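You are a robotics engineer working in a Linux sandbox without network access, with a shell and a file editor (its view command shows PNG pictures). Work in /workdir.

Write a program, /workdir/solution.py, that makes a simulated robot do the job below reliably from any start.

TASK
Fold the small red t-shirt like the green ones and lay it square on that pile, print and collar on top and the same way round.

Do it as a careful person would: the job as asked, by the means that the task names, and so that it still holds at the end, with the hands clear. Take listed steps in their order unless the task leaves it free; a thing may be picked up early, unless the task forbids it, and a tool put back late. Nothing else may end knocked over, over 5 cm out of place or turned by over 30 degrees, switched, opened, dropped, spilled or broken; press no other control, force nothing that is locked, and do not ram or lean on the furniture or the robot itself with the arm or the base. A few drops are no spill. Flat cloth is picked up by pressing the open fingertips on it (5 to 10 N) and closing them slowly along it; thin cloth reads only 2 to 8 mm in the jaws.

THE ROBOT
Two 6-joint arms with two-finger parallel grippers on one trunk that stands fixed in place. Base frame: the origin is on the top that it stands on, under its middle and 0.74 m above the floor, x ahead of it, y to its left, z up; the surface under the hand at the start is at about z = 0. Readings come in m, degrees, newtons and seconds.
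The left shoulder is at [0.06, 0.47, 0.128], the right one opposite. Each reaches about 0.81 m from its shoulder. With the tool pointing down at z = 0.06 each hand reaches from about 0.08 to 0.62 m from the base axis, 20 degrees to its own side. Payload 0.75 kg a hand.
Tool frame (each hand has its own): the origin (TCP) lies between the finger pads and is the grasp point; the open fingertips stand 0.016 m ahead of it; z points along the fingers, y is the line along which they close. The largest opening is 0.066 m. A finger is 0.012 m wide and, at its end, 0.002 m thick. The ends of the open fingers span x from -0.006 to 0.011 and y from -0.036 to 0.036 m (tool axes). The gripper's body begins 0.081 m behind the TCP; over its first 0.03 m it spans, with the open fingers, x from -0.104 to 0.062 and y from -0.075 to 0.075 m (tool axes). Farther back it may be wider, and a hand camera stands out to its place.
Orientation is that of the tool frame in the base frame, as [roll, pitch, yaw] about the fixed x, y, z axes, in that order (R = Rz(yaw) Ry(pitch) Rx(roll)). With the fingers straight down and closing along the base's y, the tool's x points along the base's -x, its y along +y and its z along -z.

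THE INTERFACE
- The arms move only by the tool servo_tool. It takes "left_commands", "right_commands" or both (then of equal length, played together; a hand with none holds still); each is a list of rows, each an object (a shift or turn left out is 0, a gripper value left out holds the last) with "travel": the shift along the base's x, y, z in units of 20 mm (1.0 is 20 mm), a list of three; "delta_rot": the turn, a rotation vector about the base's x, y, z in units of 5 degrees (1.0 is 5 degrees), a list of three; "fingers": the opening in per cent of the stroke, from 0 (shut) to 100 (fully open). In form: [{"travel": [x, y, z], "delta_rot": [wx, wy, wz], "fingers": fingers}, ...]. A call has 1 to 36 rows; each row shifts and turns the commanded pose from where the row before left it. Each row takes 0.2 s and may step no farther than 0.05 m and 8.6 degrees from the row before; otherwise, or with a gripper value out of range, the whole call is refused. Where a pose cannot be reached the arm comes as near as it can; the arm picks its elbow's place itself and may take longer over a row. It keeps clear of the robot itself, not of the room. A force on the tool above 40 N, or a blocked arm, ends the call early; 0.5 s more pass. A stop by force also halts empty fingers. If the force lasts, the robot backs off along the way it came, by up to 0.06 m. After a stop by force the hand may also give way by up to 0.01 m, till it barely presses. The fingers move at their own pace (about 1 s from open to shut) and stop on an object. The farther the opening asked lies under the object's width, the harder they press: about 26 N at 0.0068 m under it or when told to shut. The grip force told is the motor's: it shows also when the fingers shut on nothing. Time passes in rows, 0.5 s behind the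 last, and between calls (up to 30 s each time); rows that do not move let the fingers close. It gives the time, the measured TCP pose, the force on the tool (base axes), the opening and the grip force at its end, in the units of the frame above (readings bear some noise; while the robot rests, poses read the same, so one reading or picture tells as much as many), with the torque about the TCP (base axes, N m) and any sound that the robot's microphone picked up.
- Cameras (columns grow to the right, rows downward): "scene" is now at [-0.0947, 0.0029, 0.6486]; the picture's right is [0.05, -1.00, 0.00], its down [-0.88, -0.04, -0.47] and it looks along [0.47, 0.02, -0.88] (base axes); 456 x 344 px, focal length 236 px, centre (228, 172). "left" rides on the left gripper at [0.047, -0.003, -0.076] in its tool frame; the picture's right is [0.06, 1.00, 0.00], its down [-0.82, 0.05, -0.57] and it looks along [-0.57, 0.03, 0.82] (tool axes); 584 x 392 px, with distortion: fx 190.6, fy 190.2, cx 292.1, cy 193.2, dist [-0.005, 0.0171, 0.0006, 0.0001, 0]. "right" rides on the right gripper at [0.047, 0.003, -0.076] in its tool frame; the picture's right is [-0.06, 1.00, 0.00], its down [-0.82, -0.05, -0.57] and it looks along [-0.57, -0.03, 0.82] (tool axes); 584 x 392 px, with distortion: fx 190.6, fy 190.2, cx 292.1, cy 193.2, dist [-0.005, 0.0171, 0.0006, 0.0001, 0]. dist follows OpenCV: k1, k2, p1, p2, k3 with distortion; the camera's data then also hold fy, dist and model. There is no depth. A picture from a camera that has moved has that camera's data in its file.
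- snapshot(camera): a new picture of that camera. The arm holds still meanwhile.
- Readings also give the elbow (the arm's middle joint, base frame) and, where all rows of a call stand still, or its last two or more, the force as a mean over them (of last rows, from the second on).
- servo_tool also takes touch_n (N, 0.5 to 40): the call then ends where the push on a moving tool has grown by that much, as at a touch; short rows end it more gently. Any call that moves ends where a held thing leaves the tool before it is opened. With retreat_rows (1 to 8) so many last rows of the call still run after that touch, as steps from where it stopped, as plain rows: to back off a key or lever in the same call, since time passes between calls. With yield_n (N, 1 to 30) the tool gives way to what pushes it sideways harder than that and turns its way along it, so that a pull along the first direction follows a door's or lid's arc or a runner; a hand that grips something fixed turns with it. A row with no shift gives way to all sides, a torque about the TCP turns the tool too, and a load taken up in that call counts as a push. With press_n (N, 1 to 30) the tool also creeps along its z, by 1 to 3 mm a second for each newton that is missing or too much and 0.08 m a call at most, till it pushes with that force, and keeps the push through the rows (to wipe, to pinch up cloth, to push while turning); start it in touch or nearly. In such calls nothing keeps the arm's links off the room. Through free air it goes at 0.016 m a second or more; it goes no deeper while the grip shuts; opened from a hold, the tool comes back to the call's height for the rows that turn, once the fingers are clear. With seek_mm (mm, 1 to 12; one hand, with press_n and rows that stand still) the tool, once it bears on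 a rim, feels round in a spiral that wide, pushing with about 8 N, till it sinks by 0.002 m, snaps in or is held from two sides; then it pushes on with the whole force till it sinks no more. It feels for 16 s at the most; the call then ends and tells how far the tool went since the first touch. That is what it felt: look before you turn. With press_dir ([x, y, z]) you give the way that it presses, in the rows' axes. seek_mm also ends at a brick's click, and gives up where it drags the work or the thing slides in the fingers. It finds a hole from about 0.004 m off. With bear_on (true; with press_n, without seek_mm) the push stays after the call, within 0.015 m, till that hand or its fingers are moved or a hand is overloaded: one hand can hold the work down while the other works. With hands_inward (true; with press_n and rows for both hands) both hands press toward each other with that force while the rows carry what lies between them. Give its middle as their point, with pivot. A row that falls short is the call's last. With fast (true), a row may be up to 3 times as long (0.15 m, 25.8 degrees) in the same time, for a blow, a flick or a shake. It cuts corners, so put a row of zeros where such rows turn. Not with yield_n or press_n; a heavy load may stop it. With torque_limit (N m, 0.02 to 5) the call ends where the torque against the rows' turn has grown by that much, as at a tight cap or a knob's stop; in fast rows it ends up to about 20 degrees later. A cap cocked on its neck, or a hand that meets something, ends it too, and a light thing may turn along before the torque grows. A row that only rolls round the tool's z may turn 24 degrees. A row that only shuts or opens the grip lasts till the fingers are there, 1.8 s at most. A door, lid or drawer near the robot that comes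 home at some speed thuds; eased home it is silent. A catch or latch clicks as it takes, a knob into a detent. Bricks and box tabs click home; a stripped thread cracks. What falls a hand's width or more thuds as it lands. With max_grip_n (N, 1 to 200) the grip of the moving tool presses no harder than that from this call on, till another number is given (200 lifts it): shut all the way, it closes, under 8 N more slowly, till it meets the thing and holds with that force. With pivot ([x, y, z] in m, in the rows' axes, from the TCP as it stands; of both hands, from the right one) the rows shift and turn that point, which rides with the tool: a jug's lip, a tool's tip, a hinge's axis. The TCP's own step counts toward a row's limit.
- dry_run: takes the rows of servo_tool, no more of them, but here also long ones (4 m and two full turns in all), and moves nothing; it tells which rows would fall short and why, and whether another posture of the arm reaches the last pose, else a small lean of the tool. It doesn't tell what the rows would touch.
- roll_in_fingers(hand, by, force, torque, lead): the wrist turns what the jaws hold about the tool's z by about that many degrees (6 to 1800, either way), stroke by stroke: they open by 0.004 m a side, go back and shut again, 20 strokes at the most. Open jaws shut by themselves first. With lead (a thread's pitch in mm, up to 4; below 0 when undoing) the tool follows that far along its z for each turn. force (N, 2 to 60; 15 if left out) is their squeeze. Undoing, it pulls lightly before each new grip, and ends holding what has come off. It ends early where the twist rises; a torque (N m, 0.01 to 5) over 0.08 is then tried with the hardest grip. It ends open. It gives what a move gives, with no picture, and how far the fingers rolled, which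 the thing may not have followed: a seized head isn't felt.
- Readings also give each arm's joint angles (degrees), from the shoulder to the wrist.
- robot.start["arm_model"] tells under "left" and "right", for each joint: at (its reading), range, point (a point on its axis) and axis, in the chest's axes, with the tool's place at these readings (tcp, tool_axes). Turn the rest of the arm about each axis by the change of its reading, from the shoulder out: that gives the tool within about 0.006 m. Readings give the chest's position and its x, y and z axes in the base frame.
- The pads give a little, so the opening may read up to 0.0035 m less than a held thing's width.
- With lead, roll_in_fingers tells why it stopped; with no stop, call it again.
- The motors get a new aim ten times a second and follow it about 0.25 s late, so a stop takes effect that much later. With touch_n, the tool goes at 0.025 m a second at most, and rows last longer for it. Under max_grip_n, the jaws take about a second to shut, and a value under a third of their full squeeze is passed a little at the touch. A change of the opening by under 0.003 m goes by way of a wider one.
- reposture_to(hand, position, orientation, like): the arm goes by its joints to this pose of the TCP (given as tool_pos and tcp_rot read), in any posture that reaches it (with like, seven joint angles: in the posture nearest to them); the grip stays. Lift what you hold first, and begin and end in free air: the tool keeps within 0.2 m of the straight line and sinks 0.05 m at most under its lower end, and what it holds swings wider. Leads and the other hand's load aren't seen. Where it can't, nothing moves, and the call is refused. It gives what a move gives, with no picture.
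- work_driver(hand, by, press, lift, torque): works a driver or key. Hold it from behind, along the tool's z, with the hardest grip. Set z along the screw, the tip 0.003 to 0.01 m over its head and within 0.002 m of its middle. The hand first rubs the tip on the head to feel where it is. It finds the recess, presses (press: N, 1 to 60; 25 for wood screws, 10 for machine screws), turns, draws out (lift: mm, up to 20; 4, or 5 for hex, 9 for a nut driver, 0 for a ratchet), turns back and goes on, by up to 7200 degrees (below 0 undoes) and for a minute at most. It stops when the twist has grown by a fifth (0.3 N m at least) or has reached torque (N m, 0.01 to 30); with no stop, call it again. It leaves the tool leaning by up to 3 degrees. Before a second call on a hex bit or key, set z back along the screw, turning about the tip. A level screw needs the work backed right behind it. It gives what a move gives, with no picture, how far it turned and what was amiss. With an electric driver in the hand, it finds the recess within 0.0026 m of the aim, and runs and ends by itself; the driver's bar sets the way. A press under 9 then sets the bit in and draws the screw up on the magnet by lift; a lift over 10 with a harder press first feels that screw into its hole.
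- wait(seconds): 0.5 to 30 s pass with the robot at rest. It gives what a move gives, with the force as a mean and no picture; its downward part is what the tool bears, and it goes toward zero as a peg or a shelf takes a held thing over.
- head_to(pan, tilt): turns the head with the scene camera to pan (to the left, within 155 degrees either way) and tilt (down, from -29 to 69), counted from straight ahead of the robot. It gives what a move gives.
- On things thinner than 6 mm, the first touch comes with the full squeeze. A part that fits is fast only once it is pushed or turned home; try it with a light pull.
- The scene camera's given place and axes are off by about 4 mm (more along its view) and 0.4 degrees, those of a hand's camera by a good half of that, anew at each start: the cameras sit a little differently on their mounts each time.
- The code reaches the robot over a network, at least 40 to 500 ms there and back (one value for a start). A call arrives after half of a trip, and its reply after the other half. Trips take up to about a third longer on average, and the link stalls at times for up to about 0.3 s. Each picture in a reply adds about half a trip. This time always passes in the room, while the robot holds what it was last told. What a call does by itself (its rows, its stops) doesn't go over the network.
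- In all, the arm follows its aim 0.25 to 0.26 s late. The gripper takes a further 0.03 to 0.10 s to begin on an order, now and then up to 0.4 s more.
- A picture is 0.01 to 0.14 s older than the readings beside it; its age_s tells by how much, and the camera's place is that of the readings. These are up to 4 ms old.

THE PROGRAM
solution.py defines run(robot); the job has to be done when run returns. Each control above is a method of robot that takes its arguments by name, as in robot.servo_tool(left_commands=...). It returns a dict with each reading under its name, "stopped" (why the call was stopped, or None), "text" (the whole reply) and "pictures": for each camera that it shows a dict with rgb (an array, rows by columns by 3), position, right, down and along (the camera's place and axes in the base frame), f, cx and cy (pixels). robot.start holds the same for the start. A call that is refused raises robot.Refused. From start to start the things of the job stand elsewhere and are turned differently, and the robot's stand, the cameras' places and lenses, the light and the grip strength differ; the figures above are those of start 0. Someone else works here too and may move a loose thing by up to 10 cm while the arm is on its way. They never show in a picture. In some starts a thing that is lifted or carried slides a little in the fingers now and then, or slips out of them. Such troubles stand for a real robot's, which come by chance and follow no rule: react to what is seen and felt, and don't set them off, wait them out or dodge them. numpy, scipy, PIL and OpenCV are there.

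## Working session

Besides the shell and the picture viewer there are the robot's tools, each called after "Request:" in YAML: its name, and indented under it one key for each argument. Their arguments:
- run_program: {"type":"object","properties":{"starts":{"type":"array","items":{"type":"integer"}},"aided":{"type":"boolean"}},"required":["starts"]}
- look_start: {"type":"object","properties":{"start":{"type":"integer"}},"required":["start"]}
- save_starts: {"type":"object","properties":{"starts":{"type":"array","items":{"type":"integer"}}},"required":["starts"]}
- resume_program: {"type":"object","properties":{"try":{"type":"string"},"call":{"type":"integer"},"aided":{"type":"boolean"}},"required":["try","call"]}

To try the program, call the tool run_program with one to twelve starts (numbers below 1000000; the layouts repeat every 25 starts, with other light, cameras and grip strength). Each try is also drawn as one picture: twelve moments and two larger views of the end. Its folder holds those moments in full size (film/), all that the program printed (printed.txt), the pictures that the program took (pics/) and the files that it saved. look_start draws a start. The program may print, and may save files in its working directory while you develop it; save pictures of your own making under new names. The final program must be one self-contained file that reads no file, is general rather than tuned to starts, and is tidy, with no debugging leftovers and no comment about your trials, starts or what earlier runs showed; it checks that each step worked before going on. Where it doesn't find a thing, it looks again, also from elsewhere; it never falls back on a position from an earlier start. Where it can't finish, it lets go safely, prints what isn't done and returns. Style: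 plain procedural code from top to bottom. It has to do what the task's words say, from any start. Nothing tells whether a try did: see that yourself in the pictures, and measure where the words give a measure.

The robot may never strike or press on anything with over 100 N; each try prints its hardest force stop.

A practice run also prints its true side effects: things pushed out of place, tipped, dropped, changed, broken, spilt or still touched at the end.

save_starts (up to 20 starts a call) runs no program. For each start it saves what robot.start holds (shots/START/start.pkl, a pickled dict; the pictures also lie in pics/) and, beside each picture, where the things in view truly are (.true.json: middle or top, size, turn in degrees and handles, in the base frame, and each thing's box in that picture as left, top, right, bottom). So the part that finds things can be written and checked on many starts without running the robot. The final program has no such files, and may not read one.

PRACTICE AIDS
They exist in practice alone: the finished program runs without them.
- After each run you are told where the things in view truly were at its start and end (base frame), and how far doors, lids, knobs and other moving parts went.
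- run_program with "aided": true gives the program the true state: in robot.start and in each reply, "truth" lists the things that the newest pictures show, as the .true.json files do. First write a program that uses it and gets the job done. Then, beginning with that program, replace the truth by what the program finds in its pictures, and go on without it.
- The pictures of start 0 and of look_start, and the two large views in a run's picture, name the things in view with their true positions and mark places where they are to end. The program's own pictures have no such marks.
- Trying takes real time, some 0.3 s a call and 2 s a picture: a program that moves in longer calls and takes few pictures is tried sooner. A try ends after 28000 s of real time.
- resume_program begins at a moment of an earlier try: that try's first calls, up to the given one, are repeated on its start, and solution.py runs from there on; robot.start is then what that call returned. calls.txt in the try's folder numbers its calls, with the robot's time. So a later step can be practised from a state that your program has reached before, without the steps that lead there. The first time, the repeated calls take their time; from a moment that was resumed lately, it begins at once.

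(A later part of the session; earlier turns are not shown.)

Request:
run_program:
  starts: [0,1,2,3,4,5,6,7,8,9,10,11]
  aided: true

```text
start 0: the program ran to its end; ended at 173 s after 118 calls; force stops 1, the hardest at 40 N; side effects: none; picture: runs/012_start0/film.png
truly, at the start (base frame, m): small red t-shirt middle [0.392, -0.041, 0.002], its own corners (two of the hem, then the upper outer ends) [[0.232, -0.277, 0.002], [0.117, 0.035, 0.002], [0.412, 0.236, 0.003], [0.587, -0.238, 0.003]], the middle of its top edge [0.582, 0.029, 0.002], 100% lying open; folded green t-shirt middle [0.414, 0.424, 0.031], turned -108.0 degrees; folded green t-shirt middle [0.423, 0.425, 0.01], turned -110.0 degrees; blue work shorts middle [0.325, -0.528, 0.027], its own corners (two of the hem, then the upper outer ends) [[0.363, -0.485, 0.002], [0.236, -0.49, 0.001], [0.296, -0.487, 0.013], [0.325, -0.439, 0.001]], the middle of its top edge [0.184, -0.504, 0.034], 24% lying open
truly, at the end (base frame, m): small red t-shirt middle [0.4, 0.411, 0.055], its own corners (two of the hem, then the upper outer ends) [[0.505, 0.415, 0.045], [0.488, 0.319, 0.051], [0.441, 0.459, 0.052], [0.398, 0.352, 0.056]], the middle of its top edge [0.498, 0.378, 0.048], 26% lying open; folded green t-shirt middle [0.414, 0.424, 0.031], turned -108.0 degrees; folded green t-shirt middle [0.423, 0.425, 0.01], turned -110.0 degrees; blue work shorts middle [0.325, -0.528, 0.027], its own corners (two of the hem, then the upper outer ends) [[0.363, -0.485, 0.002], [0.236, -0.49, 0.001], [0.296, -0.487, 0.013], [0.325, -0.439, 0.001]], the middle of its top edge [0.184, -0.504, 0.034], 24% lying open; brown sample box right back ear middle [0.351, 0.679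, 0.002], turned to 0.0 degrees (shut 90.0, open 0.0); brown sample box right lid wing middle [0.448, 0.69, 0.002], turned to 0.0 degrees (shut 90.0, open 0.0); brown sample box right side middle [0.253, 0.679, 0.002], turned to 0.0 degrees (shut 90.0, open 0.0)
truly, parts that move: brown sample box right back ear turns from 90 (shut) to 0 (open) degrees: 0 at the start, 0 to 0 on the way, 0 at the end; brown sample box right lid wing turns from 90 (shut) to 0 (open) degrees: 0 at the start, 0 to 0 on the way, 0 at the end; brown sample box right side turns from 90 (shut) to 0 (open) degrees: 0 at the start, 0 to 0 on the way, 0 at the end; brown sample box right front ear turns from 90 (shut) to 0 (open) degrees: -0 at the start, -0 to -0 on the way, -0 at the end; brown sample box lid turns from 90 (shut) to 0 (open) degrees: 0 at the start, 0 to 0 on the way, 0 at the end; brown sample box back wall turns from 90 (shut) to 0 (open) degrees: -0 at the start, -0 to -0 on the way, -0 at the end; brown sample box lid flap turns from 90 (shut) to 0 (open) degrees: 0 at the start, 0 to 0 on the way, 0 at the end; brown sample box front wall turns from 90 (shut) to 0 (open) degrees: -0 at the start, -0 to -0 on the way, -0 at the end

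start 1: the program ran to its end; ended at 284 s after 153 calls; force stops 1, the hardest at 40 N; side effects: none; picture: runs/012_start1/film.png
truly, at the start (base frame, m): small red t-shirt middle [0.382, -0.046, 0.002], its own corners (two of the hem, then the upper outer ends) [[0.13, -0.18, 0.002], [0.175, 0.15, 0.002], [0.529, 0.189, 0.003], [0.462, -0.311, 0.003]], the middle of its top edge [0.583, -0.073, 0.002], 100% lying open; folded green t-shirt middle [0.314, 0.426, 0.031], turned -99.0 degrees; folded green t-shirt middle [0.324, 0.423, 0.01], turned -102.0 degrees; blue work shorts middle [0.325, -0.528, 0.027], its own corners (two of the hem, then the upper outer ends) [[0.363, -0.485, 0.002], [0.236, -0.49, 0.001], [0.296, -0.487, 0.013], [0.325, -0.439, 0.001]], the middle of its top edge [0.184, -0.504, 0.034], 24% lying open
truly, at the end (base frame, m): small red t-shirt middle [0.304, 0.424, 0.053], its own corners (two of the hem, then the upper outer ends) [[0.419, 0.441, 0.051], [0.389, 0.371, 0.05], [0.329, 0.46, 0.055], [0.292, 0.417, 0.046]], the middle of its top edge [0.408, 0.393, 0.049], 28% lying open; folded green t-shirt middle [0.314, 0.427, 0.031], turned -99.0 degrees; folded green t-shirt middle [0.324, 0.423, 0.01], turned -102.0 degrees; blue work shorts middle [0.325, -0.528, 0.027], its own corners (two of the hem, then the upper outer ends) [[0.363, -0.485, 0.002], [0.236, -0.49, 0.001], [0.296, -0.487, 0.013], [0.325, -0.439, 0.001]], the middle of its top edge [0.184, -0.504, 0.034], 24% lying open; brown sample box right back ear middle [0.351, 0.679, 0.002], turned to 0.0 degrees (shut 90.0, open 0.0); brown sample box right lid wing middle [0.448, 0.69, 0.002], turned to 0.0 degrees (shut 90.0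, open 0.0); brown sample box right side middle [0.253, 0.679, 0.002], turned to 0.0 degrees (shut 90.0, open 0.0)
truly, parts that move: brown sample box right back ear turns from 90 (shut) to 0 (open) degrees: 0 at the start, 0 to 0 on the way, 0 at the end; brown sample box right lid wing turns from 90 (shut) to 0 (open) degrees: 0 at the start, 0 to 0 on the way, 0 at the end; brown sample box right side turns from 90 (shut) to 0 (open) degrees: 0 at the start, 0 to 0 on the way, 0 at the end; brown sample box right front ear turns from 90 (shut) to 0 (open) degrees: -0 at the start, -0 to -0 on the way, -0 at the end; brown sample box back wall turns from 90 (shut) to 0 (open) degrees: -0 at the start, -0 to -0 on the way, -0 at the end; brown sample box lid turns from 90 (shut) to 0 (open) degrees: 0 at the start, 0 to 0 on the way, 0 at the end; brown sample box front wall turns from 90 (shut) to 0 (open) degrees: -0 at the start, -0 to -0 on the way, -0 at the end; brown sample box inner wall turns from 90 (shut) to 0 (open) degrees: -0 at the start, -0 to -0 on the way, -0 at the end

start 2: the program ran to its end; ended at 159 s after 109 calls; force stops 0; side effects: none; picture: runs/012_start2/film.png
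truly, at the start (base frame, m): small red t-shirt middle [0.38, -0.025, 0.002], its own corners (two of the hem, then the upper outer ends) [[0.152, -0.197, 0.002], [0.145, 0.136, 0.002], [0.489, 0.23, 0.003], [0.5, -0.275, 0.003]], the middle of its top edge [0.583, -0.02, 0.002], 100% lying open; folded green t-shirt middle [0.303, 0.406, 0.031], turned -87.0 degrees; folded green t-shirt middle [0.314, 0.412, 0.01], turned -89.0 degrees; blue work shorts middle [0.325, -0.528, 0.027], its own corners (two of the hem, then the upper outer ends) [[0.363, -0.485, 0.002], [0.236, -0.49, 0.001], [0.295, -0.488, 0.013], [0.325, -0.439, 0.001]], the middle of its top edge [0.184, -0.504, 0.034], 24% lying open
truly, at the end (base frame, m): small red t-shirt middle [0.319, 0.415, 0.063], its own corners (two of the hem, then the upper outer ends) [[0.412, 0.495, 0.033], [0.427, 0.357, 0.05], [0.358, 0.463, 0.076], [0.364, 0.37, 0.068]], the middle of its top edge [0.414, 0.41, 0.051], 25% lying open; folded green t-shirt middle [0.303, 0.406, 0.031], turned -87.0 degrees; folded green t-shirt middle [0.314, 0.412, 0.01], turned -89.0 degrees; blue work shorts middle [0.325, -0.528, 0.027], its own corners (two of the hem, then the upper outer ends) [[0.363, -0.485, 0.002], [0.236, -0.49, 0.001], [0.295, -0.488, 0.013], [0.325, -0.439, 0.001]], the middle of its top edge [0.184, -0.504, 0.034], 24% lying open; brown sample box right back ear middle [0.352, 0.679, 0.002], turned to 0.0 degrees (shut 90.0, open 0.0); brown sample box right lid wing middle [0.449, 0.689, 0.002], turned to 0.0 degrees (shut 90.0, open 0.0); brown sample box right side middle [0.253, 0.679, 0.002], turned to 0.0 degrees (shut 90.0, open 0.0)
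truly, parts that move: brown sample box right back ear turns from 90 (shut) to 0 (open) degrees: 0 at the start, 0 to 0 on the way, 0 at the end; brown sample box right lid wing turns from 90 (shut) to 0 (open) degrees: 0 at the start, 0 to 0 on the way, 0 at the end; brown sample box right side turns from 90 (shut) to 0 (open) degrees: 0 at the start, 0 to 0 on the way, 0 at the end; brown sample box right front ear turns from 90 (shut) to 0 (open) degrees: -0 at the start, -0 to -0 on the way, -0 at the end; brown sample box back wall turns from 90 (shut) to 0 (open) degrees: -0 at the start, -0 to -0 on the way, -0 at the end; brown sample box lid turns from 90 (shut) to 0 (open) degrees: 0 at the start, 0 to 0 on the way, 0 at the end; brown sample box front wall turns from 90 (shut) to 0 (open) degrees: -0 at the start, -0 to -0 on the way, -0 at the end; brown sample box wall top turns from 90 (shut) to 0 (open) degrees: -0 at the start, -0 to -0 on the way, -0 at the end

start 3: the program ran to its end; ended at 220 s after 129 calls; force stops 0; side effects: none; picture: runs/012_start3/film.png
truly, at the start (base frame, m): small red t-shirt middle [0.416, 0.153, 0.002], its own corners (two of the hem, then the upper outer ends) [[0.175, 0.001, 0.002], [0.195, 0.333, 0.002], [0.546, 0.397, 0.003], [0.515, -0.106, 0.003]], the middle of its top edge [0.619, 0.14, 0.002], 100% lying open; folded green t-shirt middle [0.29, 0.603, 0.031], turned -78.0 degrees; folded green t-shirt middle [0.3, 0.616, 0.01], turned -80.0 degrees; blue work shorts middle [0.325, -0.328, 0.027], its own corners (two of the hem, then the upper outer ends) [[0.363, -0.285, 0.002], [0.236, -0.29, 0.001], [0.295, -0.288, 0.013], [0.325, -0.239, 0.001]], the middle of its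 top edge [0.184, -0.304, 0.034], 24% lying open
truly, at the end (base frame, m): small red t-shirt middle [0.279, 0.585, 0.056], its own corners (two of the hem, then the upper outer ends) [[0.373, 0.633, 0.043], [0.4, 0.565, 0.06], [0.274, 0.651, 0.051], [0.303, 0.533, 0.056]], the middle of its top edge [0.378, 0.605, 0.064], 25% lying open; blue work shorts middle [0.325, -0.328, 0.027], its own corners (two of the hem, then the upper outer ends) [[0.363, -0.285, 0.002], [0.236, -0.29, 0.001], [0.295, -0.288, 0.013], [0.325, -0.239, 0.001]], the middle of its top edge [0.184, -0.304, 0.034], 24% lying open; folded green t-shirt middle [0.29, 0.603, 0.031], turned -78.0 degrees; folded green t-shirt middle [0.3, 0.616, 0.01], turned -80.0 degrees
truly, parts that move: brown sample box right side turns from 90 (shut) to 0 (open) degrees: 0 at the start, 0 to 0 on the way, 0 at the end; brown sample box right back ear turns from 90 (shut) to 0 (open) degrees: 0 at the start, 0 to 0 on the way, 0 at the end; brown sample box right lid wing turns from 90 (shut) to 0 (open) degrees: 0 at the start, 0 to 0 on the way, 0 at the end; brown sample box back wall turns from 90 (shut) to 0 (open) degrees: -0 at the start, -0 to -0 on the way, -0 at the end; brown sample box lid turns from 90 (shut) to 0 (open) degrees: 0 at the start, 0 to 0 on the way, 0 at the end; brown sample box lid flap turns from 90 (shut) to 0 (open) degrees: 0 at the start, 0 to 0 on the way, 0 at the end

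start 4: the program ran to its end; ended at 216 s after 113 calls; force stops 2, the hardest at 41 N; side effects: none; picture: runs/012_start4/film.png
truly, at the start (base frame, m): small red t-shirt middle [0.422, 0.155, 0.002], its own corners (two of the hem, then the upper outer ends) [[0.214, -0.041, 0.002], [0.171, 0.29, 0.002], [0.503, 0.42, 0.003], [0.568, -0.08, 0.003]], the middle of its top edge [0.623, 0.181, 0.002], 100% lying open; blue work shorts middle [0.325, -0.328, 0.027], its own corners (two of the hem, then the upper outer ends) [[0.363, -0.285, 0.002], [0.236, -0.29, 0.001], [0.295, -0.288, 0.013], [0.325, -0.239, 0.001]], the middle of its top edge [0.184, -0.304, 0.034], 24% lying open; folded green t-shirt middle [0.261, 0.639, 0.031], turned -102.0 degrees; folded green t-shirt middle [0.27, 0.637, 0.01], turned -104.0 degrees
truly, at the end (base frame, m): small red t-shirt middle [0.351, 0.009, 0.007], its own corners (two of the hem, then the upper outer ends) [[0.581, 0.017, 0.017], [0.559, -0.049, 0.011], [0.24, 0.066, 0.019], [0.244, -0.012, 0.017]], the middle of its top edge [0.159, 0.044, 0.002], 54% lying open; blue work shorts middle [0.325, -0.328, 0.027], its own corners (two of the hem, then the upper outer ends) [[0.363, -0.285, 0.002], [0.236, -0.29, 0.001], [0.295, -0.288, 0.013], [0.325, -0.239, 0.001]], the middle of its top edge [0.184, -0.304, 0.034], 24% lying open; folded green t-shirt middle [0.261, 0.639, 0.031], turned -102.0 degrees; folded green t-shirt middle [0.27, 0.637, 0.01], turned -104.0 degrees

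start 5: the program ran to its end; ended at 125 s after 80 calls; force stops 0; side effects: none; picture: runs/012_start5/film.png
truly, at the start (base frame, m): small red t-shirt middle [0.412, 0.048, 0.002], its own corners (two of the hem, then the upper outer ends) [[0.149, -0.062, 0.002], [0.224, 0.262, 0.002], [0.58, 0.268, 0.003], [0.467, -0.224, 0.003]], the middle of its top edge [0.61, 0.002, 0.002], 100% lying open; folded green t-shirt middle [0.295, 0.535, 0.031], turned -79.0 degrees; folded green t-shirt middle [0.306, 0.547, 0.01], turned -82.0 degrees; blue work shorts middle [0.325, -0.428, 0.027], its own corners (two of the hem, then the upper outer ends) [[0.363, -0.385, 0.002], [0.236, -0.39, 0.001], [0.296, -0.387, 0.013], [0.325, -0.339, 0.001]], the middle of its top edge [0.184, -0.404, 0.034], 24% lying open
truly, at the end (base frame, m): small red t-shirt middle [0.376, 0.011, 0.006], its own corners (two of the hem, then the upper outer ends) [[0.156, -0.024, 0.014], [0.151, 0.053, 0.017], [0.491, -0.031, 0.014], [0.482, 0.038, 0.019]], the middle of its top edge [0.579, 0.013, 0.002], 54% lying open; blue work shorts middle [0.325, -0.428, 0.027], its own corners (two of the hem, then the upper outer ends) [[0.363, -0.385, 0.002], [0.236, -0.39, 0.001], [0.296, -0.387, 0.013], [0.325, -0.339, 0.001]], the middle of its top edge [0.184, -0.404, 0.034], 24% lying open; folded green t-shirt middle [0.295, 0.535, 0.031], turned -79.0 degrees; folded green t-shirt middle [0.306, 0.547, 0.01], turned -82.0 degrees

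start 6: the program ran to its end; ended at 95 s after 59 calls; force stops 0; side effects: none; picture: runs/012_start6/film.png
truly, at the start (base frame, m): small red t-shirt middle [0.414, -0.04, 0.002], its own corners (two of the hem, then the upper outer ends) [[0.219, -0.248, 0.002], [0.155, 0.079, 0.002], [0.478, 0.23, 0.003], [0.575, -0.265, 0.003]], the middle of its top edge [0.613, -0.001, 0.002], 100% lying open; folded green t-shirt middle [0.316, 0.422, 0.031], turned -94.0 degrees; folded green t-shirt middle [0.326, 0.421, 0.01], turned -97.0 degrees
truly, at the end (base frame, m): small red t-shirt middle [0.365, 0.058, 0.002], its own corners (two of the hem, then the upper outer ends) [[0.515, -0.167, 0.004], [0.204, -0.174, 0.002], [0.113, 0.171, 0.002], [0.602, 0.178, 0.002]], the middle of its top edge [0.365, 0.257, 0.002], 100% lying open; folded green t-shirt middle [0.316, 0.422, 0.031], turned -94.0 degrees; folded green t-shirt middle [0.326, 0.421, 0.01], turned -97.0 degrees; blue work shorts middle [0.325, -0.528, 0.027], its own corners (two of the hem, then the upper outer ends) [[0.363, -0.485, 0.002], [0.236, -0.49, 0.001], [0.296, -0.487, 0.013], [0.325, -0.439, 0.001]], the middle of its top edge [0.184, -0.504, 0.034], 24% lying open; brown sample box right back ear middle [0.351, 0.679, 0.002], turned to 0.0 degrees (shut 90.0, open 0.0); brown sample box right lid wing middle [0.448, 0.69, 0.002], turned to 0.0 degrees (shut 90.0, open 0.0); brown sample box right side middle [0.253, 0.679, 0.002], turned to 0.0 degrees (shut 90.0, open 0.0)
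truly, parts that move: brown sample box right back ear turns from 90 (shut) to 0 (open) degrees: 0 at the start, 0 to 0 on the way, 0 at the end; brown sample box right lid wing turns from 90 (shut) to 0 (open) degrees: 0 at the start, 0 to 0 on the way, 0 at the end; brown sample box right side turns from 90 (shut) to 0 (open) degrees: 0 at the start, 0 to 0 on the way, 0 at the end

start 7: the program ran to its end; ended at 207 s after 112 calls; force stops 0; side effects: none; picture: runs/012_start7/film.png
truly, at the start (base frame, m): small red t-shirt middle [0.439, 0.158, 0.002], its own corners (two of the hem, then the upper outer ends) [[0.227, -0.033, 0.002], [0.191, 0.298, 0.002], [0.526, 0.421, 0.003], [0.58, -0.081, 0.003]], the middle of its top edge [0.641, 0.18, 0.002], 100% lying open; blue work shorts middle [0.325, -0.328, 0.027], its own corners (two of the hem, then the upper outer ends) [[0.363, -0.285, 0.002], [0.236, -0.29, 0.001], [0.296, -0.287, 0.013], [0.325, -0.239, 0.001]], the middle of its top edge [0.184, -0.304, 0.034], 24% lying open; folded green t-shirt middle [0.294, 0.633, 0.031], turned -87.0 degrees
truly, at the end (base frame, m): small red t-shirt middle [0.277, 0.605, 0.05], its own corners (two of the hem, then the upper outer ends) [[0.381, 0.667, 0.043], [0.38, 0.506, 0.008], [0.31, 0.591, 0.056], [0.284, 0.567, 0.051]], the middle of its top edge [0.377, 0.613, 0.052], 29% lying open; blue work shorts middle [0.325, -0.328, 0.027], its own corners (two of the hem, then the upper outer ends) [[0.363, -0.285, 0.002], [0.236, -0.29, 0.001], [0.296, -0.287, 0.013], [0.325, -0.239, 0.001]], the middle of its top edge [0.184, -0.304, 0.034], 24% lying open; folded green t-shirt middle [0.294, 0.633, 0.031], turned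 -87.0 degrees; folded green t-shirt middle [0.306, 0.639, 0.01], turned -89.0 degrees
truly, parts that move: brown sample box right side turns from 90 (shut) to 0 (open) degrees: 0 at the start, 0 to 0 on the way, 0 at the end; brown sample box right back ear turns from 90 (shut) to 0 (open) degrees: 0 at the start, 0 to 0 on the way, 0 at the end; brown sample box right front ear turns from 90 (shut) to 0 (open) degrees: -0 at the start, -0 to -0 on the way, -0 at the end; brown sample box right lid wing turns from 90 (shut) to 0 (open) degrees: 0 at the start, 0 to 0 on the way, 0 at the end; brown sample box back wall turns from 90 (shut) to 0 (open) degrees: -0 at the start, -0 to -0 on the way, -0 at the end; brown sample box front wall turns from 90 (shut) to 0 (open) degrees: -0 at the start, -0 to -0 on the way, -0 at the end; brown sample box lid turns from 90 (shut) to 0 (open) degrees: 0 at the start, 0 to 0 on the way, 0 at the end; brown sample box wall top turns from 90 (shut) to 0 (open) degrees: -0 at the start, -0 to -0 on the way, -0 at the end

start 8: the program ran to its end; ended at 229 s after 114 calls; force stops 1, the hardest at 42 N; side effects: child shirt is still touched; picture: runs/012_start8/film.png
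truly, at the start (base frame, m): small red t-shirt middle [0.417, 0.003, 0.002], its own corners (two of the hem, then the upper outer ends) [[0.239, -0.221, 0.002], [0.149, 0.1, 0.002], [0.459, 0.277, 0.003], [0.596, -0.209, 0.003]], the middle of its top edge [0.612, 0.058, 0.002], 100% lying open; folded green t-shirt middle [0.298, 0.4, 0.031], turned -120.0 degrees; folded green t-shirt middle [0.307, 0.403, 0.01], turned -122.0 degrees; blue work shorts middle [0.325, -0.528, 0.027], its own corners (two of the hem, then the upper outer ends) [[0.363, -0.485, 0.002], [0.236, -0.49, 0.001], [0.295, -0.488, 0.013], [0.325, -0.439, 0.001]], the middle of its top edge [0.184, -0.504, 0.034], 24% lying open
truly, at the end (base frame, m): small red t-shirt middle [0.296, 0.403, 0.053], its own corners (two of the hem, then the upper outer ends) [[0.324, 0.361, 0.043], [0.266, 0.269, 0.003], [0.277, 0.292, 0.004], [0.313, 0.382, 0.078]], the middle of its top edge [0.336, 0.377, 0.043], 31% lying open; folded green t-shirt middle [0.298, 0.4, 0.031], turned -120.0 degrees; blue work shorts middle [0.325, -0.528, 0.027], its own corners (two of the hem, then the upper outer ends) [[0.363, -0.485, 0.002], [0.236, -0.49, 0.001], [0.295, -0.488, 0.013], [0.325, -0.439, 0.001]], the middle of its top edge [0.184, -0.504, 0.034], 24% lying open; brown sample box right back ear middle [0.352, 0.679, 0.002], turned to 0.0 degrees (shut 90.0, open 0.0); brown sample box right lid wing middle [0.449, 0.689, 0.002], turned to 0.0 degrees (shut 90.0, open 0.0); brown sample box right side middle [0.253, 0.679, 0.002], turned to 0.0 degrees (shut 90.0, open 0.0)
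truly, parts that move: brown sample box right back ear turns from 90 (shut) to 0 (open) degrees: 0 at the start, 0 to 0 on the way, 0 at the end; brown sample box right lid wing turns from 90 (shut) to 0 (open) degrees: 0 at the start, 0 to 0 on the way, 0 at the end; brown sample box right side turns from 90 (shut) to 0 (open) degrees: 0 at the start, 0 to 0 on the way, 0 at the end; brown sample box right front ear turns from 90 (shut) to 0 (open) degrees: -0 at the start, -0 to -0 on the way, -0 at the end; brown sample box back wall turns from 90 (shut) to 0 (open) degrees: -0 at the start, -0 to -0 on the way, -0 at the end; brown sample box lid turns from 90 (shut) to 0 (open) degrees: 0 at the start, 0 to 0 on the way, 0 at the end; brown sample box front wall turns from 90 (shut) to 0 (open) degrees: -0 at the start, -0 to -0 on the way, -0 at the end; brown sample box lid flap turns from 90 (shut) to 0 (open) degrees: 0 at the start, 0 to 0 on the way, 0 at the end

start 9: the program ran to its end; ended at 206 s after 112 calls; force stops 0; side effects: none; picture: runs/012_start9/film.png
truly, at the start (base frame, m): small red t-shirt middle [0.341, -0.077, 0.002], its own corners (two of the hem, then the upper outer ends) [[0.103, -0.235, 0.002], [0.116, 0.098, 0.002], [0.464, 0.17, 0.002], [0.446, -0.334, 0.003]], the middle of its top edge [0.544, -0.085, 0.002], 100% lying open; folded green t-shirt middle [0.304, 0.317, 0.031], turned -92.0 degrees; folded green t-shirt middle [0.314, 0.319, 0.01], turned -94.0 degrees
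truly, at the end (base frame, m): small red t-shirt middle [0.325, 0.331, 0.059], its own corners (two of the hem, then the upper outer ends) [[0.42, 0.381, 0.043], [0.423, 0.261, 0.022], [0.385, 0.37, 0.068], [0.393, 0.301, 0.047]], the middle of its top edge [0.411, 0.326, 0.049], 25% lying open; folded green t-shirt middle [0.304, 0.317, 0.031], turned -92.0 degrees; folded green t-shirt middle [0.314, 0.319, 0.01], turned -94.0 degrees; blue work shorts middle [0.325, -0.578, 0.027], its own corners (two of the hem, then the upper outer ends) [[0.363, -0.535, 0.002], [0.236, -0.54, 0.001], [0.295, -0.538, 0.013], [0.325, -0.489, 0.001]], the middle of its top edge [0.184, -0.554, 0.034], 24% lying open; brown sample box right back ear middle [0.352, 0.629, 0.002], turned to 0.0 degrees (shut 90.0, open 0.0); brown sample box right lid wing middle [0.449, 0.639, 0.002], turned to 0.0 degrees (shut 90.0, open 0.0); brown sample box right side middle [0.253, 0.629, 0.002], turned to 0.0 degrees (shut 90.0, open 0.0); brown sample box right front ear middle [0.153, 0.629, 0.002], turned to -0.0 degrees (shut 90.0, open 0.0)
truly, parts that move: brown sample box right lid wing turns from 90 (shut) to 0 (open) degrees: 0 at the start, 0 to 0 on the way, 0 at the end; brown sample box right back ear turns from 90 (shut) to 0 (open) degrees: 0 at the start, 0 to 0 on the way, 0 at the end; brown sample box right side turns from 90 (shut) to 0 (open) degrees: 0 at the start, 0 to 0 on the way, 0 at the end; brown sample box right front ear turns from 90 (shut) to 0 (open) degrees: -0 at the start, -0 to -0 on the way, -0 at the end; brown sample box front wall turns from 90 (shut) to 0 (open) degrees: -0 at the start, -0 to -0 on the way, -0 at the end; brown sample box wall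 top turns from 90 (shut) to 0 (open) degrees: -0 at the start, -0 to -0 on the way, -0 at the end; brown sample box inner wall turns from 90 (shut) to 0 (open) degrees: -0 at the start, -0 to -0 on the way, -0 at the end

start 10: the program ran to its end; ended at 235 s after 127 calls; force stops 1, the hardest at 40 N; side effects: none; picture: runs/012_start10/film.png
truly, at the start (base frame, m): small red t-shirt middle [0.341, -0.033, 0.002], its own corners (two of the hem, then the upper outer ends) [[0.148, -0.243, 0.002], [0.08, 0.083, 0.002], [0.402, 0.238, 0.003], [0.505, -0.256, 0.003]], the middle of its top edge [0.539, 0.009, 0.002], 100% lying open; folded green t-shirt middle [0.371, 0.443, 0.031], turned -82.0 degrees; folded green t-shirt middle [0.383, 0.453, 0.01], turned -85.0 degrees; blue work shorts middle [0.325, -0.528, 0.027], its own corners (two of the hem, then the upper outer ends) [[0.363, -0.485, 0.002], [0.236, -0.49, 0.001], [0.295, -0.488, 0.013], [0.325, -0.439, 0.001]], the middle of its top edge [0.184, -0.504, 0.034], 24% lying open
truly, at the end (base frame, m): small red t-shirt middle [0.4, 0.439, 0.058], its own corners (two of the hem, then the upper outer ends) [[0.497, 0.461, 0.031], [0.492, 0.392, 0.005], [0.45, 0.489, 0.061], [0.472, 0.418, 0.054]], the middle of its top edge [0.485, 0.423, 0.058], 25% lying open; folded green t-shirt middle [0.371, 0.443, 0.031], turned -82.0 degrees; folded green t-shirt middle [0.383, 0.453, 0.01], turned -85.0 degrees; blue work shorts middle [0.325, -0.528, 0.027], its own corners (two of the hem, then the upper outer ends) [[0.363, -0.485, 0.002], [0.236, -0.49, 0.001], [0.295, -0.488, 0.013], [0.325, -0.439, 0.001]], the middle of its top edge [0.184, -0.504,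 0.034], 24% lying open; brown sample box right back ear middle [0.352, 0.679, 0.002], turned to 0.0 degrees (shut 90.0, open 0.0); brown sample box right lid wing middle [0.449, 0.689, 0.002], turned to 0.0 degrees (shut 90.0, open 0.0); brown sample box right side middle [0.253, 0.679, 0.002], turned to 0.0 degrees (shut 90.0, open 0.0)
truly, parts that move: brown sample box right back ear turns from 90 (shut) to 0 (open) degrees: 0 at the start, 0 to 0 on the way, 0 at the end; brown sample box right lid wing turns from 90 (shut) to 0 (open) degrees: 0 at the start, 0 to 0 on the way, 0 at the end; brown sample box right side turns from 90 (shut) to 0 (open) degrees: 0 at the start, 0 to 0 on the way, 0 at the end; brown sample box lid flap turns from 90 (shut) to 0 (open) degrees: 0 at the start, 0 to 0 on the way, 0 at the end; brown sample box lid turns from 90 (shut) to 0 (open) degrees: 0 at the start, 0 to 0 on the way, 0 at the end; brown sample box right front ear turns from 90 (shut) to 0 (open) degrees: -0 at the start, -0 to -0 on the way, -0 at the end; brown sample box back wall turns from 90 (shut) to 0 (open) degrees: -0 at the start, -0 to -0 on the way, -0 at the end; brown sample box front wall turns from 90 (shut) to 0 (open) degrees: -0 at the start, -0 to -0 on the way, -0 at the end

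start 11: the program ran to its end; ended at 182 s after 123 calls; force stops 1, the hardest at 40 N; side effects: none; picture: runs/012_start11/film.png
truly, at the start (base frame, m): small red t-shirt middle [0.437, -0.019, 0.002], its own corners (two of the hem, then the upper outer ends) [[0.181, -0.145, 0.002], [0.236, 0.183, 0.002], [0.592, 0.211, 0.003], [0.509, -0.287, 0.003]], the middle of its top edge [0.637, -0.052, 0.002], 100% lying open; folded green t-shirt middle [0.376, 0.416, 0.031], turned -118.0 degrees; folded green t-shirt middle [0.385, 0.42, 0.01], turned -121.0 degrees; blue work shorts middle [0.325, -0.528, 0.027], its own corners (two of the hem, then the upper outer ends) [[0.363, -0.485, 0.002], [0.236, -0.49, 0.001], [0.295, -0.488, 0.013], [0.325, -0.439, 0.001]], the middle of its top edge [0.184, -0.504, 0.034], 24% lying open
truly, at the end (base frame, m): small red t-shirt middle [0.365, 0.404, 0.056], its own corners (two of the hem, then the upper outer ends) [[0.464, 0.392, 0.043], [0.385, 0.267, 0.029], [0.388, 0.408, 0.051], [0.35, 0.357, 0.047]], the middle of its top edge [0.452, 0.358, 0.048], 27% lying open; folded green t-shirt middle [0.376, 0.416, 0.031], turned -118.0 degrees; blue work shorts middle [0.325, -0.528, 0.027], its own corners (two of the hem, then the upper outer ends) [[0.363, -0.485, 0.002], [0.236, -0.49, 0.001], [0.295, -0.488, 0.013], [0.325, -0.439, 0.001]], the middle of its top edge [0.184, -0.504, 0.034], 24% lying open; brown sample box right back ear middle [0.352, 0.679, 0.002], turned to 0.0 degrees (shut 90.0, open 0.0); brown sample box right lid wing middle [0.449, 0.689, 0.002], turned to 0.0 degrees (shut 90.0, open 0.0); brown sample box right side middle [0.253, 0.679, 0.002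], turned to 0.0 degrees (shut 90.0, open 0.0)
truly, parts that move: brown sample box right back ear turns from 90 (shut) to 0 (open) degrees: 0 at the start, 0 to 0 on the way, 0 at the end; brown sample box right lid wing turns from 90 (shut) to 0 (open) degrees: 0 at the start, 0 to 0 on the way, 0 at the end; brown sample box right side turns from 90 (shut) to 0 (open) degrees: 0 at the start, 0 to 0 on the way, 0 at the end; brown sample box right front ear turns from 90 (shut) to 0 (open) degrees: -0 at the start, -0 to -0 on the way, -0 at the end; brown sample box back wall turns from 90 (shut) to 0 (open) degrees: -0 at the start, -0 to -0 on the way, -0 at the end; brown sample box lid turns from 90 (shut) to 0 (open) degrees: 0 at the start, 0 to 0 on the way, 0 at the end; brown sample box lid flap turns from 90 (shut) to 0 (open) degrees: 0 at the start, 0 to 0 on the way, 0 at the end; brown sample box front wall turns from 90 (shut) to 0 (open) degrees: -0 at the start, -0 to -0 on the way, -0 at the end
```

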